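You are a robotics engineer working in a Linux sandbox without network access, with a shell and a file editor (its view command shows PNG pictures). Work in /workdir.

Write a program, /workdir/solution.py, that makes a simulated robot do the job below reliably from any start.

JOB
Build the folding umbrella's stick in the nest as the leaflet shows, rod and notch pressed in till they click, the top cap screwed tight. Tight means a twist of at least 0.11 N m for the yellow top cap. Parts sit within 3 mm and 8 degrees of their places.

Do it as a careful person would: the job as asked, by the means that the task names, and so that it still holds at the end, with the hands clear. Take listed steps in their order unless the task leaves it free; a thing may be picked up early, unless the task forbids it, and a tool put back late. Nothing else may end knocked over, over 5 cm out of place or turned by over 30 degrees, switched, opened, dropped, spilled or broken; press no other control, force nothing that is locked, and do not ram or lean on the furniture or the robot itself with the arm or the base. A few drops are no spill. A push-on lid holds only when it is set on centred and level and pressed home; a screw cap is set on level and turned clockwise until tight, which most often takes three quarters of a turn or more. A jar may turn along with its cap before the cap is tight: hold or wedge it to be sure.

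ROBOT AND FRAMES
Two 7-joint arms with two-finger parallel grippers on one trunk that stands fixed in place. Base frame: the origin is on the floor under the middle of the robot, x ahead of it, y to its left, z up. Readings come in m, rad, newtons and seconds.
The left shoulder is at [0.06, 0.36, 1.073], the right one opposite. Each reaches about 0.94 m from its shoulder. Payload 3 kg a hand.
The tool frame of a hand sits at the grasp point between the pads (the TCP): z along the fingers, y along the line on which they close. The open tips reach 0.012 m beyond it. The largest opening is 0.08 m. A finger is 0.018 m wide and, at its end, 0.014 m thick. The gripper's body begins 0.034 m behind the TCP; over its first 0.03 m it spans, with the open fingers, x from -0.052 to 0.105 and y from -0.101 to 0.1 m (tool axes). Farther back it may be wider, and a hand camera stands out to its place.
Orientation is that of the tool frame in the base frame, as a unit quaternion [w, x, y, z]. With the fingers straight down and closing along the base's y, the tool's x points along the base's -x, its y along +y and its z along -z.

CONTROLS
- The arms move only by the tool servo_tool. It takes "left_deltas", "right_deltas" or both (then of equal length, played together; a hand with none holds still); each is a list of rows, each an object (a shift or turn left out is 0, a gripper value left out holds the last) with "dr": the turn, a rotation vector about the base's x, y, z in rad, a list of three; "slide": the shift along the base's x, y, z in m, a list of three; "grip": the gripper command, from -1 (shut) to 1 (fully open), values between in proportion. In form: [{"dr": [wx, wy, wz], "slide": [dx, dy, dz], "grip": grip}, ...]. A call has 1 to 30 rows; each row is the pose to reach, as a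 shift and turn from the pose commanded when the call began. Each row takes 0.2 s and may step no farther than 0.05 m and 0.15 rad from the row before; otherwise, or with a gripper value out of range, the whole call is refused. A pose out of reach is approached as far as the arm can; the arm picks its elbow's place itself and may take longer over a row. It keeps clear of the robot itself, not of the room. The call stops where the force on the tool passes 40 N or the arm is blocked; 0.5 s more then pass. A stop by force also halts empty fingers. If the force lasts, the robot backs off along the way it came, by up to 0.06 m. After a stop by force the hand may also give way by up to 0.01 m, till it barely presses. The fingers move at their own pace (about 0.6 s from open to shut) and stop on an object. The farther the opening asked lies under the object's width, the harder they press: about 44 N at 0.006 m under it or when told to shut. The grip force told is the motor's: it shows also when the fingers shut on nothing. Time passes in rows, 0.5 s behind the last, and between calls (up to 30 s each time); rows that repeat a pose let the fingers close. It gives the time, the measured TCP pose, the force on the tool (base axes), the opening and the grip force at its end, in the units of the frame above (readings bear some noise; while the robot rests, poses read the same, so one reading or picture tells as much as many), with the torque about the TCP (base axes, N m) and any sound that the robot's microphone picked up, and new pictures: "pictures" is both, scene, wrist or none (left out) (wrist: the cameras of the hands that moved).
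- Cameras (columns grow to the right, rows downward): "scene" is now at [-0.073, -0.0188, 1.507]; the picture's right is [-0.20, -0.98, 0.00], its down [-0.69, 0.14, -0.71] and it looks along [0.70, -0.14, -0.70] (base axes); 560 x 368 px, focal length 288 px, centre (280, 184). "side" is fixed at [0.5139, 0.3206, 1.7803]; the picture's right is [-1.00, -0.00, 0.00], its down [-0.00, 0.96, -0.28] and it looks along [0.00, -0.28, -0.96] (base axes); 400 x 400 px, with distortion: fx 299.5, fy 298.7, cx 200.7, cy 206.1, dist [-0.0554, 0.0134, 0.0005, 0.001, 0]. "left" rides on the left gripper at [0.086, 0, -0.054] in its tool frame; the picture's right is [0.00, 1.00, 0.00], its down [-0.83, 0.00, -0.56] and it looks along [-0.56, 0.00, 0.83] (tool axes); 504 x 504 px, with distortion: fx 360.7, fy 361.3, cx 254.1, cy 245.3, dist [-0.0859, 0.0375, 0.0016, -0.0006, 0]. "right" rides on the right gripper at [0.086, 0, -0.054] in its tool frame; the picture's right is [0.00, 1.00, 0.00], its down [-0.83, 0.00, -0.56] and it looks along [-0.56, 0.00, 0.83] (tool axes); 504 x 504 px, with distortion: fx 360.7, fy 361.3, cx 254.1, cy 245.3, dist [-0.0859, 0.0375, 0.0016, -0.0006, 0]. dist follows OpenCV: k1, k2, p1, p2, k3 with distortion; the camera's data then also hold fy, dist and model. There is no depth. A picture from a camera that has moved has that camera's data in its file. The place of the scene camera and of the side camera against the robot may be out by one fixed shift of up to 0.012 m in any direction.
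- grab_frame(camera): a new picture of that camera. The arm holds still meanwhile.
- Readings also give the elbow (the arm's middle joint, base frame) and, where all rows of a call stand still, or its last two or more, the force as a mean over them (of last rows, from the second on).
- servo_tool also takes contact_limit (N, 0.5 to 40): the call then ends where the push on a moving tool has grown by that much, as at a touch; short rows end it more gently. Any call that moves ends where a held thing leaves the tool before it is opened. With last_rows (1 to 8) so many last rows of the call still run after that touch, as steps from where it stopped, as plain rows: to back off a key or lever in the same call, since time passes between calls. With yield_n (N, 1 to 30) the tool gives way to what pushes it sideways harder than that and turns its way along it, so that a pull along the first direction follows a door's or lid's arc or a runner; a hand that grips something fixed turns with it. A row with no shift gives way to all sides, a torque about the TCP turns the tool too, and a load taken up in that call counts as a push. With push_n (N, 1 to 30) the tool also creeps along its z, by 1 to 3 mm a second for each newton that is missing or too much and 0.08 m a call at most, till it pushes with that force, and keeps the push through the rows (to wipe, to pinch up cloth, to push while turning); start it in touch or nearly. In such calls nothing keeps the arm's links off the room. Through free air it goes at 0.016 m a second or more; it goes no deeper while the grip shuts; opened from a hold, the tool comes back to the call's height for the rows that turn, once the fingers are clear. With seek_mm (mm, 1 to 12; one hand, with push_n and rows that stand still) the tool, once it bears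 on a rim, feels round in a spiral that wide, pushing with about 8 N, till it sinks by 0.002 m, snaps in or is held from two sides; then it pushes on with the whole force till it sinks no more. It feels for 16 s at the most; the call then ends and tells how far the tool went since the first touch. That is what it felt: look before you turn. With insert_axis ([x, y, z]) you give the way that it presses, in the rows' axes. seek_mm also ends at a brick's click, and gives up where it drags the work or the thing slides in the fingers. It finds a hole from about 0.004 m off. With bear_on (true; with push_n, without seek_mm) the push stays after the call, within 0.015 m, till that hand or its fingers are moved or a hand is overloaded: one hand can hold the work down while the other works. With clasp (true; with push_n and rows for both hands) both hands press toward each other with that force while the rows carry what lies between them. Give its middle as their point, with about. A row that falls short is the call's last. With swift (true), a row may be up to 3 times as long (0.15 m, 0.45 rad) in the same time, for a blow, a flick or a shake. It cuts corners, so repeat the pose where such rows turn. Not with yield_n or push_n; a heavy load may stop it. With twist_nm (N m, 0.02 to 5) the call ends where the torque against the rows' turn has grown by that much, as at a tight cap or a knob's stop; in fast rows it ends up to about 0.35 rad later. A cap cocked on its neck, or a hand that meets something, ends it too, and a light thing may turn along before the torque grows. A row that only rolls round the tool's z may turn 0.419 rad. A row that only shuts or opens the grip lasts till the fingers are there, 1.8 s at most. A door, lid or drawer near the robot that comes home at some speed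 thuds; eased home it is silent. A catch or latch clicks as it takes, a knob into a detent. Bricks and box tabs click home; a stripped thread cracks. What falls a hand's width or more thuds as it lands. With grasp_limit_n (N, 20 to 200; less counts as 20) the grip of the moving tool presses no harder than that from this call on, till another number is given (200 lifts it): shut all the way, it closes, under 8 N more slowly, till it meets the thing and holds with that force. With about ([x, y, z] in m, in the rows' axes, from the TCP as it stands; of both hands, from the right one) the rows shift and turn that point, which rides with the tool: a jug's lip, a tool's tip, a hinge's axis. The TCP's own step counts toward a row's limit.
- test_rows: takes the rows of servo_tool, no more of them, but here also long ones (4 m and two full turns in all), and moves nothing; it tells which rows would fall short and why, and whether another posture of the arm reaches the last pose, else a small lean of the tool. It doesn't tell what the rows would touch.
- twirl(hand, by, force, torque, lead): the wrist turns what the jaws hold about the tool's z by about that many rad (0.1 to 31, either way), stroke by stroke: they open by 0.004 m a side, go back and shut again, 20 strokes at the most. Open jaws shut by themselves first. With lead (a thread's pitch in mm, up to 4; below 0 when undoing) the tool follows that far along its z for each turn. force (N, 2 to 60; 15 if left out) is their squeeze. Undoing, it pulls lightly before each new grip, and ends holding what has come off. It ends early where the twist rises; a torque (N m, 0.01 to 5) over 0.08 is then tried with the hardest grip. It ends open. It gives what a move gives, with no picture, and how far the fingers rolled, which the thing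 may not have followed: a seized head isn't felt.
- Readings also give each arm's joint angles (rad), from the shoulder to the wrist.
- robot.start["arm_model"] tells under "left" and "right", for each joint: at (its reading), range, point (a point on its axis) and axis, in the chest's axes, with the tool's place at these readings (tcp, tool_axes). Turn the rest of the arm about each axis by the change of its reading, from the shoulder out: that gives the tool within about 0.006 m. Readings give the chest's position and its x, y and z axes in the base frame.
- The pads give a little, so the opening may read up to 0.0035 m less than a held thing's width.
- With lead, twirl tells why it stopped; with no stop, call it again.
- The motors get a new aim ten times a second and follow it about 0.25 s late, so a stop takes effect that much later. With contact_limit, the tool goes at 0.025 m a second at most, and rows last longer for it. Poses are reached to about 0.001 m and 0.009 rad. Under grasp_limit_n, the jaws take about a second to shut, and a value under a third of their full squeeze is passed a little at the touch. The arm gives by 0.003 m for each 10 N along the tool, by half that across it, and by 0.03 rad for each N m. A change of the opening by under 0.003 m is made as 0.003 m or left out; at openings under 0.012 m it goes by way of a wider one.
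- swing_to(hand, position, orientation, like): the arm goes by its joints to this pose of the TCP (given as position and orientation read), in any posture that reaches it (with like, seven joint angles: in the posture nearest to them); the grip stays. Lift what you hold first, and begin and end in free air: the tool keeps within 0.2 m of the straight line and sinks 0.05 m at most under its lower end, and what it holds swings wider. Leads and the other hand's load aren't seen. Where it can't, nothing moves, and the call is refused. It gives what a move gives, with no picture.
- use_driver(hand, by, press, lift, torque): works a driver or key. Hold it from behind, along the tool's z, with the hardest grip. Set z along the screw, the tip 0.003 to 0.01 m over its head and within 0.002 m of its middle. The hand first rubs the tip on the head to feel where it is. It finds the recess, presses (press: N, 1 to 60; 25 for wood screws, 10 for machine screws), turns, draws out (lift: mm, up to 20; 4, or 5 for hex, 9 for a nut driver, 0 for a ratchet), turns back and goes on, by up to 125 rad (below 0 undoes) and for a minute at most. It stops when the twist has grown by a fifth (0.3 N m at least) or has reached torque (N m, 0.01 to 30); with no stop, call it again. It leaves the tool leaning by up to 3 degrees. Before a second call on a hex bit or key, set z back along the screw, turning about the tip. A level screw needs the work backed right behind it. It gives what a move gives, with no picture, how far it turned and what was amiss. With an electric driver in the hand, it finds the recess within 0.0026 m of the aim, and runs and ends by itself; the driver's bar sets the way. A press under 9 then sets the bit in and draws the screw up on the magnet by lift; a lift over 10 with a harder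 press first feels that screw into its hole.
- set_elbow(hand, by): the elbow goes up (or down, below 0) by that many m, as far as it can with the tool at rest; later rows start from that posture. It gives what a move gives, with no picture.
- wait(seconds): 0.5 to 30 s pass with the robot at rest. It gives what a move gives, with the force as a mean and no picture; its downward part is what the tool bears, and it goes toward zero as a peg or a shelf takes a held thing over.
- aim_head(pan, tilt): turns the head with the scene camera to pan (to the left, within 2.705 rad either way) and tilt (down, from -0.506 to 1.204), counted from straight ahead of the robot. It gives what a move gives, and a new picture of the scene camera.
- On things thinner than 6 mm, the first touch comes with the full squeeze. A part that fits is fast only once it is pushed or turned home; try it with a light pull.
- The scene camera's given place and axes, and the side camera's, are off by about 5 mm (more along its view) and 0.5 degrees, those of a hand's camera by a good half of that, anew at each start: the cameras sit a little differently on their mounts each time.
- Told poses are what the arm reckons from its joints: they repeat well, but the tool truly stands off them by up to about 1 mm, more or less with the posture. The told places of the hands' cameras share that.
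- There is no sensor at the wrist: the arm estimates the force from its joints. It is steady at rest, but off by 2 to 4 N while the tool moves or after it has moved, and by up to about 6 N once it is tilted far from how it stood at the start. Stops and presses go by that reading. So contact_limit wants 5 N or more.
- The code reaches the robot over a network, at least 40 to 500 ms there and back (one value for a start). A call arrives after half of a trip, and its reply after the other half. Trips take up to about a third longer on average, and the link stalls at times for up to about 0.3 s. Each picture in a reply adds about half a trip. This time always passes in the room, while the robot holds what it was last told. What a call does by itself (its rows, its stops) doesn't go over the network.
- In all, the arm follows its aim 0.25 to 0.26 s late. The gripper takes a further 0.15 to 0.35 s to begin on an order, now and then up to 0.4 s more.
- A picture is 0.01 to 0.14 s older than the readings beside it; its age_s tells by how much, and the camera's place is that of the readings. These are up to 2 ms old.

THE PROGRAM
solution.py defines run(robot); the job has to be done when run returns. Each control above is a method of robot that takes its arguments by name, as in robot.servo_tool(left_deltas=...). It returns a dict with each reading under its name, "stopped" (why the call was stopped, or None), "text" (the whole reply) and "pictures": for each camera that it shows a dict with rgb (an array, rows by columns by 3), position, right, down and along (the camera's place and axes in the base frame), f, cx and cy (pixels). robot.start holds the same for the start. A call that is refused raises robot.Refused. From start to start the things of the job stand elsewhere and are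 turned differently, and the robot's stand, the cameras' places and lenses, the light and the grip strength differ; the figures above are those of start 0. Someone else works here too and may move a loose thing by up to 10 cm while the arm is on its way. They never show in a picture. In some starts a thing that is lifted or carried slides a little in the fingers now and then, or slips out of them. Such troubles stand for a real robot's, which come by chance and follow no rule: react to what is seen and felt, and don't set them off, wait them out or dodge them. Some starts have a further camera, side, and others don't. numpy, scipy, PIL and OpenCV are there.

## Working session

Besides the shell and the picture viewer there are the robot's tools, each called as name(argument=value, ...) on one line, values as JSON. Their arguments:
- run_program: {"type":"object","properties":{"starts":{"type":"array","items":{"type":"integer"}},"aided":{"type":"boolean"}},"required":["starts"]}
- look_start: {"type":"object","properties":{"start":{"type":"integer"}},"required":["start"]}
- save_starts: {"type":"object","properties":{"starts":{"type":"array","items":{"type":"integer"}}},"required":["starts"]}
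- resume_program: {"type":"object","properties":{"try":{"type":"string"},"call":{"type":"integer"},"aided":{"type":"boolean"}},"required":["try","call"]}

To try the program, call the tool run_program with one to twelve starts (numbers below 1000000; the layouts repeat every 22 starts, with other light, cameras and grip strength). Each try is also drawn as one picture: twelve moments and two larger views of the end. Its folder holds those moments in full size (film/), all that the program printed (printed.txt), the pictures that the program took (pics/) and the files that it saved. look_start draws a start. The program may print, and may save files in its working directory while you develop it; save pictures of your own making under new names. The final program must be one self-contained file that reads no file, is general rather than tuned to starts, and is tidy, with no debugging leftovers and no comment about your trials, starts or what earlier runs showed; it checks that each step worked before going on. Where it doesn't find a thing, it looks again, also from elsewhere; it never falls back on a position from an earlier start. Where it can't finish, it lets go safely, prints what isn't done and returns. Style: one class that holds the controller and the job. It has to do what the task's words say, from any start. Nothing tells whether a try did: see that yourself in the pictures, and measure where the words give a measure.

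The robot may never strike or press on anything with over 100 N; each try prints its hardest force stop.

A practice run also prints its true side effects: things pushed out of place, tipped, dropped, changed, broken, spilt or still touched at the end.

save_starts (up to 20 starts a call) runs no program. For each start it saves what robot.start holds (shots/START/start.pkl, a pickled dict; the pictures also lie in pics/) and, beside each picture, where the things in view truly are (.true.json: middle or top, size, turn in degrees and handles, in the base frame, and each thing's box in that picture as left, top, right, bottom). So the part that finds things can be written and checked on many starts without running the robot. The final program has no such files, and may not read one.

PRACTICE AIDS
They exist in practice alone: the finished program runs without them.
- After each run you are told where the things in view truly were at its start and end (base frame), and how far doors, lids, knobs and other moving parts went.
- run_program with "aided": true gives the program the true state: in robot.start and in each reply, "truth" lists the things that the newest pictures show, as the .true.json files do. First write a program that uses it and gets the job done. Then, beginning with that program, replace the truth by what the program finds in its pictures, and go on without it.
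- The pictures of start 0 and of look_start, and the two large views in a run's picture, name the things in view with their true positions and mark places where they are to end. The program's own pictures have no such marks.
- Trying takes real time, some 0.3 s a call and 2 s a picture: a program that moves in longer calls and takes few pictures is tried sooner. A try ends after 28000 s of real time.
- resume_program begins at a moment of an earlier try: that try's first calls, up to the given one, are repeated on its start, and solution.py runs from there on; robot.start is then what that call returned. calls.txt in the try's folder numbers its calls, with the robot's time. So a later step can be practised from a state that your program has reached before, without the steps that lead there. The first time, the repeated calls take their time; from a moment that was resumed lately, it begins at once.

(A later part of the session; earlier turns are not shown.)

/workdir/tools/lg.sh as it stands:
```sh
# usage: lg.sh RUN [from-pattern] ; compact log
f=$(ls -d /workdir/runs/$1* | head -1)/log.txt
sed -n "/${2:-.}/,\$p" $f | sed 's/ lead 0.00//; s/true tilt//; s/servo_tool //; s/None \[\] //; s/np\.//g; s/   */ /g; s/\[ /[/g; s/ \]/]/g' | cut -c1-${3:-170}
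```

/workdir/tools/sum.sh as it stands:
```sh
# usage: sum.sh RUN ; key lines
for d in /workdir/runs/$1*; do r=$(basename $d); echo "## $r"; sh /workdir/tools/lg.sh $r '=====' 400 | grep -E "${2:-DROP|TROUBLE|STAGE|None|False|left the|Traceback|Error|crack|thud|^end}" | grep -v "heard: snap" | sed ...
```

```bash
cd /workdir; ls runs | tail -20; sh tools/sum.sh 031; for s in 0 18 21 20; do echo "#### $s"; grep -A8 LADDER runs/031_start$s*/log.txt | cut -c1-200; done; cat tools/dev.py
```

```text
025_start15
025_start3
025_start6
026_start14
026_start2
026_start4
026_start9
027_start14
028_start14
029_start14
030_start12
030_start17
030_start19
030_start20
030_start5
030_start7
031_start0
031_start18
031_start20
031_start21
## 031_start0
166 302 TROUBLE the notch is no longer where it was 
168 305 inspect None
end ['handle', 'rod', 'silver tube', 'black tube', 'runner', 'notch', 'rosette', 'cap'] real 855s
## 031_start18
end ['handle', 'rod', 'silver tube', 'black tube', 'runner', 'notch', 'rosette', 'cap'] real 931s
## 031_start20
281 602 TROUBLE the cap does not sit in its place 
289 616 inspect None
end ['handle', 'rod', 'silver tube', 'black tube', 'runner', 'notch', 'rosette', 'cap'] real 983s
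## 031_start21
187 357 inspect None
end ['handle', 'rod', 'silver tube', 'black tube', 'runner', 'notch', 'rosette', 'cap'] real 848s
#### 0
341   760        LADDER
343   762        . servo_tool left stopped in row 2 (left hand): the torque grew by the amount asked; the commanded pose is now the measured one [] [720.4  29.2 927.4] F [-1.  -2.5 -0.9] open 24.0
343   762            [] q7 -0.52 T -0.08 0.55 [('cap', 0.921, 77.0), ('not', 0.906, -19.0)]
346   772        LADDER
348   774        . servo_tool left stopped in row 2 (left hand): the torque grew by the amount asked; the commanded pose is now the measured one [] [720.6  29.  927.7] F [-0.3  1.2  0.4] open 24.0
348   774            [] q7 -0.53 T -0.3 0.59 [('cap', 0.921, 53.0), ('not', 0.906, -18.0)]
351   783        LADDER
353   786        . servo_tool left stopped in row 2 (left hand): the torque grew by the amount asked; the commanded pose is now the measured one [] [720.7  28.9 927.7] F [-1.3 -1.   0.6] open 24.0
353   786            [] q7 -0.52 T -0.08 0.64 [('cap', 0.921, 51.0), ('not', 0.906, -18.0)]
365   809      watch ['left', 'right'] [644.4  46.9 923. ]
365   809      confirm
366   810        fit 7 [718.71  30.54 738.43] tilt 0.2 s 0.45 lead 0.00  moved [-1.41 -0.05 -0.01] off [ 1.61 -1.23  0.26 -0.51]
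366   810        fit cap [719.81  29.6  913.1 ] tilt 0.1 s 0.57 lead 0.00 err [-0.19  0.59 -0.25] true tilt 0 moved [-0.13  1.39 -0.33] off [ 1.57 -1.04  0.09 -0.78]
end ['handle', 'rod', 'silver tube', 'black tube', 'runner', 'notch', 'rosette', 'cap'] real 855s
#### 18
#### 21
#### 20


import pickle, time, traceback
_LOG = open('log.txt', 'w')
np.set_printoptions(suppress=True, linewidth=220, precision=2)
_NAMES = {'handle': 'yellow handle', 'runner': 'blue runner', 'notch': 'grey notch', 'cap': 'yellow top cap', 'rod': 'thin inner rod', 'silver tube': 'silver tube', 'black tube': 'black tube', 'rosette': 'white rosette', 'nest': 'handle nest', 'board': 'stick parts board', 'leaflet': 'stick leaflet'}
def log(*a):
    print(*[np.round(x, 2) if isinstance(x, (np.ndarray, float)) else x for x in a], file=_LOG, flush=True)

class Dev(StickBuilder):
    ncall = 0; depth = 0; nshot = 0; T = {}; stack = []; t0 = time.time()
    def say(self, *a): log(f"{self.ncall:3d} {self.state['time_s']:5.0f} " + '  ' * len(self.stack), *a)
    def call(self, control, **k):
        self.ncall += 1
        r = super().call(control, **k)
        for t in r.get('truth') or []: self.T[t['name']] = t
        heard = [l for l in r['text'].split('\n') if 'heard' in l]
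        if r['stopped'] or heard or control == 'twirl' or k.get('contact_limit') or k.get('twist_nm'):
            h = k.get('hand') or ('left' if 'left_deltas' in k else 'right')
            self.say('.', control, h, r['stopped'], heard, self.pose(h)[0] * 1000, 'F', self.force(h), 'open', self.opening(h) * 1000)
            if control == 'twirl' or k.get('twist_nm'): self.say('   ', [l for l in r['text'].split('\n') if 'roll' in l or 'strok' in l or 'twist' in l], 'q7', self.joints(h)[6], 'T', r[h + '_ft_torque'][2], r[OTHER[h] + '_ft_torque'][2], [(n[:3], self.T[_NAMES[n]]['centre'][2], self.T[_NAMES[n]].get('yaw')) for n in ('cap', 'notch') if _NAMES[n] in self.T])
        return r
    def truth(self, thing):
        t = self.T.get(_NAMES.get(thing.name))
        return '' if not t or thing.name not in PARTS else f"err {(on_axis(thing, .5) - t['centre']) * 1000} true tilt {t['tilt']}"
    def tell(self, t): return f"{t.name} {t.p * 1000} tilt {np.degrees(angle_between(t.R[:, 2], Z)):.1f} s {getattr(t, 'support', 0):.2f} lead {getattr(t, 'lead', 0):.2f} {self.truth(t)}"
    def fit(self, thing, views, ways, slack=0.0, others=(), zoom=0.0):
        r = super().fit(thing, views, ways, slack, others, zoom)
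        if self.stack and self.stack[-1] not in ('learn_bench', 'inspect', 'locate', 'candidates', 'recognise'):
            self.say('fit', self.tell(r), 'moved', (r.p - thing.p) * 1000, 'off', np.ravel(r.offsets))
            self.dump(r, views, others)
        return r
    def dump(self, r, views, others):
        ims = []
        for v, off in zip(views, r.offsets):
            v = Record(**vars(v)); v.offset = off
            c = on_axis(r, .5); u = self.project(v, c); mm = max(30, r.shape.height * 620)
            s = 150 / (mm / 1000 / max((c - v.p) @ v.R[:, 2], .02) * v.focal[0])
            M = np.array([[s, 0, 150 - s * u[0]], [0, s, 150 - s * u[1]]])
            im = cv2.warpAffine((255 * (v.rgb / 255) ** .8).astype(np.uint8), M, (300, 300), flags=cv2.INTER_CUBIC)
            for x in self.outline(v, r, others)[1] @ M[:, :2].T + M[:, 2]: cv2.circle(im, (int(x[0] * 16), int(x[1] * 16)), 10, (255, 0, 0), -1, cv2.LINE_AA, 4)
            cv2.putText(im, f"{self.ncall} {self.stack[-1][:7]} {r.name} {v.hand[0]} {r.support:.2f}", (3, 14), 0, .45, (0, 255, 0), 1)
            ims.append(im)
        self.nshot += 1
        cv2.imwrite(f"fit_{self.ncall:03d}_{self.nshot:03d}.jpg", np.hstack(ims)[:, :, ::-1])
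    def photograph(self, *hands):
        views = super().photograph(*hands)
        strip = lambda v: v and Record(**{a: b for a, b in vars(v).items() if a != 'shape'})
        pics = {h: {**self.state['pictures'][h], 'rgb': cv2.imencode('.jpg', np.asarray(self.state['pictures'][h]['rgb']), [1, 97])[1]} for h in hands if h in self.state['pictures']}
        pickle.dump(dict(pics=pics, state={k: v for k, v in self.state.items() if k not in ('pictures', 'arm_model')}, bodies={k: strip(v) for k, v in self.bodies.items()}, held={k: strip(v) for k, v in self.held.items()}, T=self.T, arms=self.arms, bench=self.bench),
                    open(f"shot_{self.ncall:03d}_{self.stack[-1]}.pkl", 'wb'))
        return views
    def save(self, tag):
        d = {k: v for k, v in vars(self).items() if k not in ('robot', 'troubles')}
        d['first_views'] = [Record(**{**vars(v), 'slopes': None, 'masks': {}, 'rgb': v.rgb.astype(np.float16)}) for v in self.first_views] if tag == 'handle' else []
        d['state'] = {k: v for k, v in self.state.items() if k != 'pictures'}
        d['bodies'] = {k: Record(**{a: b for a, b in vars(v).items() if a != 'shape'}) for k, v in self.bodies.items()}
        d['held'] = {k: v and Record(**{a: b for a, b in vars(v).items() if a != 'shape'}) for k, v in self.held.items()}
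        pickle.dump(d, open(f'state_{self.ncall:03d}_{tag}.pkl', 'wb'))

def _wrap(name):
    f = getattr(StickBuilder, name)
    def g(self, *a, **k):
        words = [x for x in a if isinstance(x, str)]
        if name in ('add', 'screw_cap'): self.say('=====', name, *words, f'real {time.time() - self.t0:.0f}s'); self.save((words or ['screw'])[0].split()[0])
        elif name not in ('measure', 'choose_plan', 'lower', 'press', 'watch', 'inspect', 'candidates', 'recognise', 'locate'): self.say(name, *words)
        self.stack.append(name); t0 = time.time()
        try: r = f(self, *a, **k)
        except Exception as e:
            if not getattr(e, 'told', 0): self.say('TROUBLE', e, '' if type(e) is RuntimeError else traceback.format_exc()); e.told = 1
            raise
        finally: self.stack.pop()
        if name == 'inspect': self.say('inspect', r and self.tell(r))
        if name == 'candidates' and r and (self.stack[-1:] == ['learn_bench'] or a[1] == next(n for n in PARTS if n not in self.done)): self.say('candidates', *[self.tell(t) for t in r])
        if name == 'choose_plan': self.say('plan', r.hand, 'stick' if r.to_stick else 'STAGE', f"cost {r.cost:.2f} ({r.pick.cost:.2f},{r.put.cost:.2f}) lean {np.degrees(np.arctan2(r.held.R[0, 2], -r.held.R[2, 2])):.0f} foot", r.held.p * 1000, 'to', r.put.p * 1000, f"tilt {np.degrees(angle_between((r.put.R @ r.held.R)[:, 2], Z)):.0f} {time.time() - t0:.0f}s")
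        if name in ('lower', 'press', 'watch', ): self.say(name, r, *([self.in_hand(a[0]).p * 1000, 'F', self.force(a[0]), self.truth(self.in_hand(a[0]))] if name != 'watch' else [self.pose(a[0])[0] * 1000]))
        return r
    setattr(Dev, name, g)
for _n in 'learn_bench candidates recognise inspect locate choose_plan pick put_down insert watch measure line_up lower press confirm add empty_hands set_aside turn_tight screw_cap reach_for let_go overview overview_again'.split():
    if hasattr(StickBuilder, _n): _wrap(_n)

DROP = []
def _insert(self, plan, f=Dev.insert):
    name = self.held[plan.hand].name
    if name in DROP:
        DROP.remove(name); p = self.pose(plan.hand)[0]
        rng = np.random.default_rng(int(time.time())); self.shift(plan.hand, (self.mouth(name) - p) * [1, 1, 0] * rng.uniform(.2, .6) + rng.uniform(.02, .06) * Z, np.append(rng.normal(0, .08, 2), 0)); self.set_fingers(plan.hand, .02 + PARTS[name].width); self.set_fingers(plan.hand, 0); self.say('DROPPED', name); self.check_hold(plan.hand)
    return f(self, plan)
Dev.insert = _insert
def run(robot):
    b = Dev(robot)
    for t in robot.start.get('truth') or []: b.T[t['name']] = t
    import cProfile, pstats; pr = cProfile.Profile(); pr.enable()
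    try: b.build()
    except Exception: log(traceback.format_exc()); print(traceback.format_exc()[-600:])
    pr.disable(); pstats.Stats(pr, stream=open('prof.txt', 'w')).sort_stats('cumtime').print_stats(60)
    b.save('end'); log('end', b.done, f'real {time.time() - b.t0:.0f}s')
```

```bash
cd /workdir; sh tools/lg.sh 031_start20 '===== add cap' 200 | head -120; grep -n "stopped" runs/031_start20/log.txt | grep -v "contact\|torque grew" | cut -c1-250 | head
```

```text
243 524 ===== add cap real 418s
254 548 inspect cap [728.63 -108.09 720.97] tilt 0.4 s 0.62 lead 0.33 err [-0.32 -0.08 0.62] 0
254 548 plan right stick cost 1.18 (1.00,0.18) lean 0 foot [0. 0. 13.] to [668.87 80.22 930.09] tilt 0 1s
254 548 pick cap
254 548 reach_for cap
259 562 fit cap [728.31 -108.43 720.97] tilt 0.4 s 0.54 err [-0.64 -0.42 0.62] 0 moved [-0.32 -0.34 0.] off [0. 0.]
261 566 . right [728.8 -108.1 732.5] F [0.7 0.9 2.2] open 34.8
262 567 . right stopped in row 1 (right hand): the force on the tool passed its limit at 40 N (the readings are from after the stop); the commanded pose is now the measured one [] [728.7 -107.2 732.4]
263 569 insert
267 577 . right [668.7 80.4 947.3] F [0.9 0.5 0.2] open 27.1
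272 588 watch ['left', 'right'] [748.3 168.4 966.2]
272 588 line_up right
273 589 fit 7 [668.84 80.8 738.88] tilt 0.2 s 0.47 moved [0.64 0.42 -0.01] off [-2.6 -1.18 -2.27 -0.65]
273 589 fit notch [668.73 80.35 891.89] tilt 0.4 s 0.40 err [-0.26 -0.54 0.89] 0 moved [0.07 0.28 0.] off [-2.6 -1.18 -2.27 -0.65]
273 589 fit cap [668.6 80.47 935.17] tilt 0.2 s 0.13 err [-60.38 187.49 214.82] 0 moved [-0.02 -0.12 -0.9] off [-2.85 -1.57 -2.27 -0.52]
273 589 fit cap [668.09 78.34 938.52] tilt 1.8 s 0.19 err [-60.95 185.11 218.16] 0 moved [-0.54 -2.25 2.45] off [-2.47 -1.34 -2.24 -0.64]
273 589 fit cap [667.92 78. 938.38] tilt 2.7 s 0.20 err [-61.06 184.64 218.02] 0 moved [-0.7 -2.6 2.31] off [-2.57 -1.17 -2.24 -0.67]
275 592 fit 7 [668.91 80.79 738.88] tilt 0.2 s 0.47 moved [0.71 0.41 -0.01] off [-2.57 -1.06 -2.59 -0.77]
275 592 fit notch [668.65 80.13 891.89] tilt 0.7 s 0.40 err [-0.48 -0.72 0.89] 0 moved [-0.09 -0.22 0.] off [-2.57 -1.06 -2.59 -0.77]
275 592 fit cap [668.69 80.22 935.87] tilt 0.5 s 0.17 err [-60.33 187.15 215.52] 0 moved [0.14 0.35 0.07] off [-2.8 -1.38 -2.88 -0.59]
275 592 fit cap [668.83 80.42 935.97] tilt 1.7 s 0.17 err [-60.23 187.19 215.61] 0 moved [0.27 0.55 0.17] off [-2.7 -1.37 -2.59 -0.66]
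275 592 fit cap [668.83 81.03 936.09] tilt 4.3 s 0.17 err [-60.18 187.45 215.72] 0 moved [0.27 1.16 0.29] off [-2.69 -1.39 -2.5 -0.67]
276 595 . right [669.2 82.7 937.4] F [0.5 0.4 -0.3] open 27.1
277 596 . right [668.2 83. 933.5] F [0. 1.1 -0.1] open 27.1
278 597 . right [668. 83. 925.] F [0. 1.4 2.6] open 27.1
278 597 lower True [667.49 80.62 916.17] F [0. 1.4 2.6] err [-61.53 187.55 195.82] 0
278 597 let_go right
280 601 confirm
281 602 fit 7 [668.98 80.65 738.88] tilt 0.4 s 0.49 moved [0.77 0.27 -0.01] off [-2.79 -0.99 -2.32 -0.83]
281 602 fit cap [669.47 81.06 919.61] tilt 0.4 s 0.10 err [-59.57 188.04 199.26] 0 moved [1.07 0.63 2.52] off [-2.79 -0.7 -2.52 -0.85]
281 602 TROUBLE the cap does not sit in its place 
281 602 empty_hands
289 616 inspect None
289 616 overview_again
307 651 candidates cap [726.93 -106.48 721.28] tilt 1.8 s 0.52 lead 0.13 err [-1.88 0.68 0.93] 0 cap [668.4 80.43 917.09] tilt 0.0 s 0.00 err [-60.6 187.43 196.74] true tilt 0
313 666 inspect cap [728.37 -106.83 720.99] tilt 0.5 s 0.61 lead 0.31 err [-0.58 0.19 0.64] 0
313 666 plan right stick cost 1.58 (1.39,0.18) lean 0 foot [0. 0. 13.] to [668.4 80.43 930.09] tilt 0 3s
313 666 pick cap
313 666 reach_for cap
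316 677 fit cap [728.29 -107.27 721.] tilt 0.5 s 0.53 err [-0.65 -0.24 0.64] 0 moved [-0.08 -0.43 0.01] off [0. 0.]
318 681 . right [728.4 -107. 732.5] F [0.8 0.3 0.8] open 35.3
320 685 insert
324 692 . right [668.8 80.2 946.9] F [1.3 -0.4 0.5] open 24.2
330 705 watch ['left', 'right'] [495. 29.4 952.8]
330 705 line_up right
331 706 fit 7 [668.68 79.66 738.88] tilt 0.5 s 0.46 moved [0.48 -0.73 -0.] off [0.83 -1.15 -2.41 0.03]
331 706 fit notch [668.26 80.21 891.89] tilt 1.1 s 0.31 err [-0.79 -0.51 0.89] 0 moved [-0.39 0.08 0.] off [0.83 -1.15 -2.41 0.03]
331 706 fit cap [668.34 80.38 933.15] tilt 2.1 s 0.43 err [-0.74 -0.89 0.8] 1 moved [-0.07 0.31 -2.44] off [0.68 -0.51 -1.27 -0.21]
331 706 fit cap [668.15 80.84 932.9] tilt 2.6 s 0.44 err [-0.95 -0.49 0.54] 1 moved [-0.25 0.78 -2.69] off [0.34 -0.8 -2.13 -0.15]
331 706 fit cap [668.04 80.91 932.88] tilt 2.6 s 0.45 err [-1.05 -0.43 0.52] 1 moved [-0.37 0.85 -2.71] off [0.3 -0.87 -2.41 -0.14]
333 710 fit 7 [668.68 79.61 738.89] tilt 0.6 s 0.47 moved [0.47 -0.77 0.] off [0.78 -1.28 -2.3 -0.11]
333 710 fit notch [667.92 80.13 891.89] tilt 1.2 s 0.31 err [-1.08 -0.55 0.89] 0 moved [-0.34 -0.08 0.] off [0.78 -1.28 -2.3 -0.11]
333 710 fit cap [667.87 80.6 935.64] tilt 0.1 s 0.42 err [-0.13 -0.41 0.29] 1 moved [-0.02 0.22 -0.02] off [0.38 -0.84 -1.73 -0.25]
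333 710 fit cap [667.75 80.71 935.58] tilt 0.1 s 0.42 err [-0.25 -0.3 0.23] 1 moved [-0.14 0.33 -0.07] off [0.28 -0.92 -2.2 -0.28]
333 710 fit cap [667.7 80.74 935.57] tilt 0.0 s 0.42 err [-0.3 -0.26 0.22] 1 moved [-0.2 0.36 -0.08] off [0.27 -0.95 -2.34 -0.28]
334 712 . right [668.4 81. 943.2] F [0.8 0.8 -0.9] open 24.2
335 713 . right [668.3 81. 938.3] F [-0.7 1.3 -0.3] open 24.2
336 715 . right [669. 81.4 931.8] F [-0.8 0.1 2.2] open 24.2
336 715 lower True [668.79 81.42 917.84] F [-0.8 0.1 2.2] err [-0.22 0.4 0.49] 1
336 715 let_go right
338 719 confirm
339 720 fit 7 [668.66 79.73 738.88] tilt 0.5 s 0.49 moved [0.45 -0.65 -0.] off [0.75 -1.45 -2.51 -0.44]
339 720 fit cap [668.27 80.87 917.59] tilt 0.5 s 0.55 err [-0.76 0.8 0.24] 0 moved [0.34 0.09 0.5] off [0.42 -1.27 -2.56 -0.52]
339 720 ===== screw_cap real 547s
344 736 reach_for notch
351 747 fit notch [668.88 79.8 891.85] tilt 1.2 s 0.36 err [-0.11 0.12 0.85] 0 moved [0.97 -0.34 -0.04] off [0. 0.]
353 751 . right [667.9 76.1 888.3] F [1. -1. 1.6] open 41.3
354 752 turn_tight
354 752 reach_for cap
360 763 fit cap [669.14 80.39 917.] tilt 0.0 s 0.59 err [0.14 0.39 -0.35] 0 moved [0.87 -0.48 -0.08] off [0. 0.]
362 767 . left [669.6 80.8 931.1] F [-0.9 -1. 3.6] open 39.6
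363 774 . twirl left [669.7 80.8 931.] F [-0.9 -3.1 0.9] open 38.4
363 774 ['fingers rolled: 1.047', 'strokes: 1'] q7 0.82 T -0.11 0.23 [('cap', 0.925, -156.0), ('not', 0.906, 114.0)]
365 784 . twirl left [668.7 79.9 930.8] F [-1.1 -1.3 2.] open 38.4
365 784 ['fingers rolled: 1.047', 'strokes: 1'] q7 0.87 T 0.22 0.2 [('cap', 0.925, 144.0), ('not', 0.906, 114.0)]
367 795 . twirl left [669.4 80.9 930.4] F [-1.5 -2.8 3.6] open 38.4
367 795 ['fingers rolled: 1.047', 'strokes: 1'] q7 0.89 T -0.01 0.12 [('cap', 0.925, 84.0), ('not', 0.906, 114.0)]
369 805 . twirl left [669.1 80. 930.5] F [-2. 0.6 2.6] open 38.4
369 805 ['fingers rolled: 1.047', 'strokes: 1'] q7 0.92 T 0.12 0.13 [('cap', 0.925, 24.0), ('not', 0.906, 114.0)]
371 815 . twirl left [669.6 80.7 930.5] F [-2.7 -0.9 1.6] open 38.4
371 815 ['fingers rolled: 1.047', 'strokes: 1'] q7 0.92 T -0.06 0.14 [('cap', 0.924, -36.0), ('not', 0.906, 114.0)]
373 826 . twirl left [669. 80.2 929.9] F [-1.4 -3.1 1.7] open 38.4
373 826 ['fingers rolled: 1.047', 'strokes: 1'] q7 0.92 T 0.04 0.16 [('cap', 0.924, -96.0), ('not', 0.906, 114.0)]
375 836 . twirl left [668.9 80.5 930.5] F [-2.2 -0.4 3.6] open 38.4
375 836 ['fingers rolled: 1.047', 'strokes: 1'] q7 0.92 T -0.01 0.27 [('cap', 0.924, -156.0), ('not', 0.906, 114.0)]
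377 846 . twirl left [669.1 80.5 929.8] F [-2.5 1.5 3.6] open 38.4
377 846 ['fingers rolled: 1.047', 'strokes: 1'] q7 0.93 T 0.1 0.06 [('cap', 0.924, 144.0), ('not', 0.906, 114.0)]
379 856 . twirl left [669.1 80. 930.2] F [-2. 0.2 1.] open 38.4
379 856 ['fingers rolled: 1.047', 'strokes: 1'] q7 0.94 T 0.13 0.22 [('cap', 0.924, 84.0), ('not', 0.906, 114.0)]
381 866 . twirl left [669.3 80.4 929.2] F [-2. -0.1 1.4] open 38.4
381 866 ['fingers rolled: 1.047', 'strokes: 1'] q7 0.93 T 0.03 0.23 [('cap', 0.924, 24.0), ('not', 0.906, 114.0)]
383 876 . twirl left [668.9 80.4 929.6] F [-1.4 -0.7 2.4] open 38.4
383 876 ['fingers rolled: 1.047', 'strokes: 1'] q7 0.94 T 0.14 0.18 [('cap', 0.923, -36.0), ('not', 0.906, 114.0)]
385 886 . twirl left [669.3 80.3 929.4] F [-1.5 0.1 3.] open 38.4
385 886 ['fingers rolled: 1.047', 'strokes: 1'] q7 0.94 T 0.08 0.2 [('cap', 0.923, -96.0), ('not', 0.906, 114.0)]
387 896 . twirl left [669.1 80.3 929.7] F [-1.5 0.2 2.4] open 38.4
387 896 ['fingers rolled: 1.047', 'strokes: 1'] q7 0.93 T 0.23 0.25 [('cap', 0.923, -156.0), ('not', 0.906, 114.0)]
389 907 . twirl left [668.9 80.6 929.] F [-2.7 1.4 3.] open 38.4
389 907 ['fingers rolled: 1.047', 'strokes: 1'] q7 0.94 T 0.08 0.02 [('cap', 0.923, 144.0), ('not', 0.906, 115.0)]
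391 917 . twirl left [669.3 80.3 928.7] F [-1.3 0.2 2.3] open 38.4
391 917 ['fingers rolled: 1.047', 'strokes: 1'] q7 0.94 T -0.02 0.13 [('cap', 0.923, 84.0), ('not', 0.906, 115.0)]
393 927 . twirl left [669.1 80.3 929.3] F [-1.7 -0.7 3.3] open 38.4
393 927 ['fingers rolled: 1.047', 'strokes: 1'] q7 0.94 T 0.15 0.05 [('cap', 0.923, 24.0), ('not', 0.906, 115.0)]
395 938 . twirl left [668.5 80.3 928.2] F [-2.5 -1.4 1.6] open 38.4
395 938 ['fingers rolled: 1.047', 'strokes: 1'] q7 0.95 T -0.11 0.09 [('cap', 0.922, -36.0), ('not', 0.906, 115.0)]
397 948 . twirl left [669.8 80.3 928.9] F [-3. -0.2 2.5] open 38.4
397 948 ['fingers rolled: 1.047', 'strokes: 1'] q7 0.95 T 0.08 0.2 [('cap', 0.922, -95.0), ('not', 0.906, 115.0)]
399 958 . twirl left [669.4 80.2 928.7] F [-1.3 0.6 0.9] open 38.4
399 958 ['fingers rolled: 1.047', 'strokes: 1'] q7 0.95 T -0.02 0.1 [('cap', 0.922, -155.0), ('not', 0.906, 115.0)]
401 968 . twirl left [669.6 80.2 928.4] F [-2.8 -0.8 3.7] open 38.4
401 968 ['fingers rolled: 1.047', 'strokes: 1'] q7 0.95 T -0.06 0.13 [('cap', 0.922, 145.0), ('not', 0.906, 115.0)]
403 978 . twirl left [669.5 80.5 928.1] F [-3.3 -0.3 -1.] open 38.4
403 978 ['fingers rolled: 1.047', 'strokes: 1'] q7 0.95 T -0.05 0.03 [('cap', 0.922, 85.0), ('not', 0.906, 115.0)]
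405 988 . twirl left [669.5 80.5 928.2] F [-2.8 -2.6 1.4] open 38.4
405 988 ['fingers rolled: 1.047', 'strokes: 1'] q7 0.95 T 0.06 0.17 [('cap', 0.922, 25.0), ('not', 0.906, 115.0)]
407 999 . twirl left [668.8 80.5 927.8] F [-2.1 1.4 1.6] open 38.4
407 999 ['fingers rolled: 1.047', 'strokes: 1'] q7 0.95 T -0.11 0.05 [('cap', 0.922, -35.0), ('not', 0.906, 115.0)]
410 1005 . left stopped in row 4 (left hand): the torque grew by the amount asked; the commanded pose is now the measured one [] [669.2 80.4 928.3] F [-1.5 -1.2 3.9] open 24.0
410 1005 [] q7 1.73 T 0.03 0.04 [('cap', 0.922, -47.0), ('not', 0.906, 115.0)]
415 1016 . left stopped in row 3 (left hand): the torque grew by the amount asked; the commanded pose is now the measured one [] [669.2 80.4 928.1] F [-2.5 -2.3 3.9] open 24.2
30: 54   130        . servo_tool right stopped in row 5 (right hand): the force on the tool changed by as much as was asked; the commanded pose now lies on the row's line, as far along as the tool got [] [665.3  80.6 772.9] F [ 0.8 -1.4  1.7] open 31
53: 83   191        . servo_tool left stopped in row 7 (left hand): the force on the tool changed by as much as was asked; the commanded pose now lies on the row's line, as far along as the tool got [] [669.2  79.5 859.5] F [-2.4  0.4  3.5] open 6.5
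78:114   253        . servo_tool right stopped in row 22 (right hand): the force on the tool changed by as much as was asked; the commanded pose now lies on the row's line, as far along as the tool got [] [669.   80.7 873.8] F [1.1 0.1 0.8] open 9.4
192:262   567      . servo_tool right stopped in row 1 (right hand): the force on the tool passed its limit at 40 N (the readings are from after the stop); the commanded pose is now the measured one [] [ 728.7 -107.2  732.4] F [ 0.6  0.3 -0.2] open 2
```

```bash
cd /workdir; ls runs/031_start20 | grep -v "fit_\|shot_\|state_"; sed -n '258,268p' runs/031_start20/calls.txt | cut -c1-400; sh tools/lg.sh 031_start20 '^407 ' 200; for s in 0 18 21; do echo "### $s"; sh tools/lg.sh 031_start$s turn_tight 200 | grep -v "twirl .* \[[0-9. -]*\] F\|strokes: 1'\] q7 .*0.92[345]" | tail -22; done
```

```text
calls.txt
film
film.png
log.txt
pics
printed.txt
prof.txt
solution.py
258 560.7 s swing_to
259 561.7 s servo_tool
260 563.3 s servo_tool
261 565.7 s servo_tool
262 567.0 s servo_tool
263 569.0 s servo_tool
264 570.6 s swing_to
265 573.0 s swing_to
266 574.1 s swing_to
267 576.6 s servo_tool
268 577.9 s servo_tool
407 999 . twirl left [668.8 80.5 927.8] F [-2.1 1.4 1.6] open 38.4
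407 999 ['fingers rolled: 1.047', 'strokes: 1'] q7 0.95 T -0.11 0.05 [('cap', 0.922, -35.0), ('not', 0.906, 115.0)]
410 1005 . left stopped in row 4 (left hand): the torque grew by the amount asked; the commanded pose is now the measured one [] [669.2 80.4 928.3] F [-1.5 -1.2 3.9] open 24.0
410 1005 [] q7 1.73 T 0.03 0.04 [('cap', 0.922, -47.0), ('not', 0.906, 115.0)]
415 1016 . left stopped in row 3 (left hand): the torque grew by the amount asked; the commanded pose is now the measured one [] [669.2 80.4 928.1] F [-2.5 -2.3 3.9] open 24.2
415 1016 [] q7 1.87 T -0.12 0.19 [('cap', 0.921, -98.0), ('not', 0.906, 117.0)]
427 1041 watch ['left', 'right'] [593.2 97.5 922.4]
427 1041 confirm
428 1042 fit 7 [668. 80.28 738.87] tilt 0.1 s 0.51 moved [-0.2 -0.1 -0.01] off [-2.55 -0.27 -1.89 -0.25]
428 1042 fit cap [668.57 80.25 913.1] tilt 0.1 s 0.53 err [-0.44 0.27 -0.25] 0 moved [-0.32 -0.19 -0.78] off [-2.49 -0.14 -1.99 -0.08]
end ['handle', 'rod', 'silver tube', 'black tube', 'runner', 'notch', 'rosette', 'cap'] real 983s
### 0
323 707 ['fingers rolled: 1.571', 'strokes: 2'] q7 -1.97 T 0.1 0.26 [('cap', 0.922, -76.0), ('not', 0.906, -22.0)]
325 720 ['fingers rolled: 1.571', 'strokes: 2'] q7 -1.98 T 0.04 0.29 [('cap', 0.922, -165.0), ('not', 0.906, -22.0)]
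328 727 . left [720.1 28.9 927.5] F [-1.7 0.4 0.2] open 24.3
328 727 [] q7 -0.75 T 0.12 0.29 [('cap', 0.922, -179.0), ('not', 0.906, -22.0)]
333 739 . left stopped in row 3 (left hand): the torque grew by the amount asked; the commanded pose is now the measured one [] [720.5 29.2 927.4] F [-2. -1. 0.7] open 24.3
333 739 [] q7 -0.6 T -0.02 0.35 [('cap', 0.921, 100.0), ('not', 0.906, -21.0)]
338 751 . left stopped in row 2 (left hand): the torque grew by the amount asked; the commanded pose is now the measured one [] [720.5 28.8 927.3] F [-0.9 2.3 -1.2] open 24.3
338 751 [] q7 -0.53 T -0.16 0.65 [('cap', 0.921, 84.0), ('not', 0.906, -20.0)]
341 760 LADDER
343 762 . left stopped in row 2 (left hand): the torque grew by the amount asked; the commanded pose is now the measured one [] [720.4 29.2 927.4] F [-1. -2.5 -0.9] open 24.0
343 762 [] q7 -0.52 T -0.08 0.55 [('cap', 0.921, 77.0), ('not', 0.906, -19.0)]
346 772 LADDER
348 774 . left stopped in row 2 (left hand): the torque grew by the amount asked; the commanded pose is now the measured one [] [720.6 29. 927.7] F [-0.3 1.2 0.4] open 24.0
348 774 [] q7 -0.53 T -0.3 0.59 [('cap', 0.921, 53.0), ('not', 0.906, -18.0)]
351 783 LADDER
353 786 . left stopped in row 2 (left hand): the torque grew by the amount asked; the commanded pose is now the measured one [] [720.7 28.9 927.7] F [-1.3 -1. 0.6] open 24.0
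353 786 [] q7 -0.52 T -0.08 0.64 [('cap', 0.921, 51.0), ('not', 0.906, -18.0)]
365 809 watch ['left', 'right'] [644.4 46.9 923.]
365 809 confirm
366 810 fit 7 [718.71 30.54 738.43] tilt 0.2 s 0.45 moved [-1.41 -0.05 -0.01] off [1.61 -1.23 0.26 -0.51]
366 810 fit cap [719.81 29.6 913.1] tilt 0.1 s 0.57 err [-0.19 0.59 -0.25] 0 moved [-0.13 1.39 -0.33] off [1.57 -1.04 0.09 -0.78]
end ['handle', 'rod', 'silver tube', 'black tube', 'runner', 'notch', 'rosette', 'cap'] real 855s
### 18
249 536 reach_for cap
254 546 fit cap [769.71 82.48 916.09] tilt 0.0 s 0.60 err [-0.29 0.48 -1.26] 0 moved [-0.54 1.92 0.07] off [0. 0.]
256 550 . left [770.1 82.8 930.5] F [0.2 0.3 0.1] open 39.5
301 756 ['fingers rolled: 0.785', 'strokes: 1'] q7 1.13 T -0.03 0.16 [('cap', 0.922, 160.0), ('not', 0.906, 175.0)]
303 765 ['fingers rolled: 0.785', 'strokes: 1'] q7 1.13 T -0.13 0.38 [('cap', 0.922, 115.0), ('not', 0.906, 175.0)]
305 774 ['fingers rolled: 0.785', 'strokes: 1'] q7 1.13 T -0.1 0.34 [('cap', 0.922, 70.0), ('not', 0.906, 175.0)]
307 783 ['fingers rolled: 0.785', 'strokes: 1'] q7 1.13 T 0.01 0.48 [('cap', 0.922, 25.0), ('not', 0.906, 175.0)]
309 792 ['fingers rolled: 0.785', 'strokes: 1'] q7 1.13 T -0.05 0.35 [('cap', 0.922, -21.0), ('not', 0.906, 175.0)]
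311 801 ['fingers rolled: 0.785', 'strokes: 1'] q7 1.13 T -0.2 0.17 [('cap', 0.922, -66.0), ('not', 0.906, 175.0)]
313 810 ['fingers rolled: 0.785', 'strokes: 1'] q7 1.13 T -0.15 0.16 [('cap', 0.922, -111.0), ('not', 0.906, 175.0)]
315 819 ['fingers rolled: 0.785', 'strokes: 1'] q7 1.13 T -0.22 0.27 [('cap', 0.922, -156.0), ('not', 0.906, 175.0)]
317 829 ['fingers rolled: 0.785', 'strokes: 1'] q7 1.13 T -0.19 0.33 [('cap', 0.921, 159.0), ('not', 0.906, 175.0)]
319 838 ['fingers rolled: 0.785', 'strokes: 1'] q7 1.13 T -0.18 0.04 [('cap', 0.921, 114.0), ('not', 0.906, 175.0)]
322 844 . left stopped in row 2 (left hand): the torque grew by the amount asked; the commanded pose is now the measured one [] [769.8 82.6 926.8] F [-1.1 -0.9 0.1] open 23.9
322 844 [] q7 1.83 T -0.22 0.33 [('cap', 0.921, 112.0), ('not', 0.906, 174.0)]
327 854 . left stopped in row 3 (left hand): the torque grew by the amount asked; the commanded pose is now the measured one [] [770.2 83.3 927.1] F [-0.4 -0.7 -0.3] open 24.2
327 854 [] q7 1.77 T -0.35 0.33 [('cap', 0.921, 93.0), ('not', 0.906, 174.0)]
341 883 watch ['left', 'right'] [659.7 133.4 928.6]
341 883 confirm
342 884 fit 7 [769.42 80.33 737.84] tilt 0.4 s 0.56 moved [-0.92 0.77 0.02] off [0.09 -0.45 -1.43 -1.35]
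342 884 fit cap [770.73 79.81 912.86] tilt 0.3 s 0.60 err [-0.31 0.81 -0.49] 0 moved [-0.18 -0.7 0.04] off [0.05 -0.08 -1.7 -0.83]
end ['handle', 'rod', 'silver tube', 'black tube', 'runner', 'notch', 'rosette', 'cap'] real 931s
### 21
302 571 turn_tight
302 571 reach_for cap
308 580 fit cap [719.73 179.81 917.45] tilt 0.0 s 0.56 err [-0.27 -0.19 0.1] 0 moved [0.19 0.51 -0.08] off [0. 0.]
310 583 . left [719.7 179.8 931.1] F [1.1 0.1 -0.4] open 39.9
343 750 ['fingers rolled: 1.047', 'strokes: 1'] q7 1.01 T 0.16 -1.05 [('cap', 0.922, 69.0), ('not', 0.906, 23.0)]
345 760 ['fingers rolled: 1.047', 'strokes: 1'] q7 1.01 T 0.1 -1.04 [('cap', 0.922, 9.0), ('not', 0.906, 23.0)]
347 770 ['fingers rolled: 1.047', 'strokes: 1'] q7 1.02 T 0.12 -0.97 [('cap', 0.922, -51.0), ('not', 0.906, 23.0)]
349 780 ['fingers rolled: 1.047', 'strokes: 1'] q7 1.01 T 0.15 -1.12 [('cap', 0.922, -110.0), ('not', 0.906, 23.0)]
351 790 ['fingers rolled: 1.047', 'strokes: 1'] q7 1.01 T 0.12 -1.11 [('cap', 0.922, -171.0), ('not', 0.906, 23.0)]
353 800 ['fingers rolled: 1.047', 'strokes: 1'] q7 1.02 T 0.14 -1.08 [('cap', 0.922, 129.0), ('not', 0.906, 24.0)]
355 810 ['fingers rolled: 1.047', 'strokes: 1'] q7 1.02 T 0.15 -1.08 [('cap', 0.921, 69.0), ('not', 0.906, 24.0)]
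358 816 . left [719.5 179.6 928.5] F [0.9 -0.6 0.1] open 24.3
358 816 [] q7 1.76 T 0.03 -1.09 [('cap', 0.921, 55.0), ('not', 0.906, 24.0)]
363 826 . left stopped in row 3 (left hand): the torque grew by the amount asked; the commanded pose is now the measured one [] [719.7 179.7 928.] F [-0.7 0. -0.3] open 24.0
363 826 [] q7 1.92 T 0.11 -1.01 [('cap', 0.921, 6.0), ('not', 0.906, 23.0)]
368 836 . left stopped in row 2 (left hand): the torque grew by the amount asked; the commanded pose is now the measured one [] [719.5 179.4 928.7] F [-1.8 -1.1 0.3] open 24.3
368 836 [] q7 1.99 T -0.08 -0.99 [('cap', 0.921, -14.0), ('not', 0.906, 26.0)]
380 860 watch ['left', 'right'] [643. 177.2 924.4]
380 860 confirm
381 861 fit 7 [719.66 180.11 739.33] tilt 0.4 s 0.53 moved [-0.65 -0.08 -0.] off [-1.87 -0.28 -1.05 0.46]
381 861 fit cap [718.93 179.25 913.8] tilt 0.2 s 0.56 err [-1.03 0.24 0.45] 0 moved [-1.47 0.42 -0.53] off [-1.66 0.13 -1.4 0.95]
end ['handle', 'rod', 'silver tube', 'black tube', 'runner', 'notch', 'rosette', 'cap'] real 848s
```

```bash
cd /workdir; sh tools/lg.sh 030_start20 turn_tight 170 | tail -24; grep -c "twirl.*twist\|twirl.*torque" runs/02[4-9]*/log.txt runs/03*/log.txt
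```

```text
506 1114 ['fingers rolled: 1.047', 'strokes: 1'] q7 0.89 T 0.04 0.21 [('cap', 0.925, 82.0), ('not', 0.906, 115.0)]
508 1124 . twirl left [669.6 81.4 927.8] F [-2.7 -0.3 0.7] open 38.4
508 1124 ['fingers rolled: 1.047', 'strokes: 1'] q7 0.91 T 0.07 0.0 [('cap', 0.925, 22.0), ('not', 0.906, 115.0)]
510 1134 . twirl left [669.7 81.7 927.9] F [-1.2 0.8 2.6] open 38.4
510 1134 ['fingers rolled: 1.047', 'strokes: 1'] q7 0.92 T 0.07 0.22 [('cap', 0.924, -38.0), ('not', 0.906, 115.0)]
512 1144 . twirl left [669.5 80.9 927.3] F [-1.6 0.7 2.6] open 38.4
512 1144 ['fingers rolled: 1.047', 'strokes: 1'] q7 0.91 T 0.04 0.2 [('cap', 0.924, -98.0), ('not', 0.906, 115.0)]
514 1154 . twirl left [669.9 81.4 927.3] F [-3. -1.3 2.5] open 38.4
514 1154 ['fingers rolled: 1.047', 'strokes: 1'] q7 0.93 T -0.02 -0.02 [('cap', 0.924, -158.0), ('not', 0.906, 115.0)]
516 1164 . twirl left [669.4 81.7 927.2] F [-0.3 0.7 0.2] open 38.4
516 1164 ['fingers rolled: 1.047', 'strokes: 1'] q7 0.92 T -0.1 0.04 [('cap', 0.924, 142.0), ('not', 0.906, 115.0)]
519 1173 . left [669.8 81.2 927.2] F [-2.4 -1. 1.6] open 24.0
519 1173 [] q7 0.92 T -0.04 -0.13 [('cap', 0.924, 82.0), ('not', 0.906, 115.0)]
523 1183 . left [669.3 81.7 927.2] F [1.1 -2.3 2.7] open 24.2
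523 1183 [] q7 0.94 T 0.14 0.07 [('cap', 0.924, 21.0), ('not', 0.906, 116.0)]
527 1194 . left [669.7 81.4 927.5] F [1.6 -2.6 1.7] open 24.2
527 1194 [] q7 0.94 T -0.12 0.05 [('cap', 0.924, -39.0), ('not', 0.906, 116.0)]
531 1205 . left stopped in row 11 (left hand): the torque grew by the amount asked; the commanded pose is now the measured one [] [669.8 81. 927.2] F [-1.4 -0.4 0.6] open
531 1205 [] q7 1.01 T -0.24 0.08 [('cap', 0.923, -94.0), ('not', 0.906, 116.0)]
542 1226 watch ['left', 'right'] [593.2 97.8 922.9]
542 1226 confirm
543 1227 fit 7 [667.54 79.77 738.78] tilt 0.5 s 0.51 moved [-0.62 -0.49 -0.01] off [-1.84 0.06 -2.23 -0.18]
543 1227 fit cap [668.6 81.15 913.85] tilt 0.3 s 0.53 err [-1.36 0.16 -0.75] 0 moved [-0.91 0.28 0.05] off [-1.75 0.04 -2.22 -0.12]
end ['handle', 'rod', 'silver tube', 'black tube', 'runner', 'notch', 'rosette', 'cap'] real 1169s
runs/024_start13/log.txt:0
runs/024_start16/log.txt:0
runs/025_start1/log.txt:8
runs/025_start15/log.txt:7
runs/025_start3/log.txt:8
runs/025_start6/log.txt:1
runs/026_start14/log.txt:2
runs/026_start2/log.txt:2
runs/026_start4/log.txt:2
runs/026_start9/log.txt:2
runs/030_start12/log.txt:0
runs/030_start17/log.txt:0
runs/030_start19/log.txt:0
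runs/030_start20/log.txt:0
runs/030_start5/log.txt:0
runs/030_start7/log.txt:0
runs/031_start0/log.txt:0
runs/031_start18/log.txt:0
runs/031_start20/log.txt:0
runs/031_start21/log.txt:0
```

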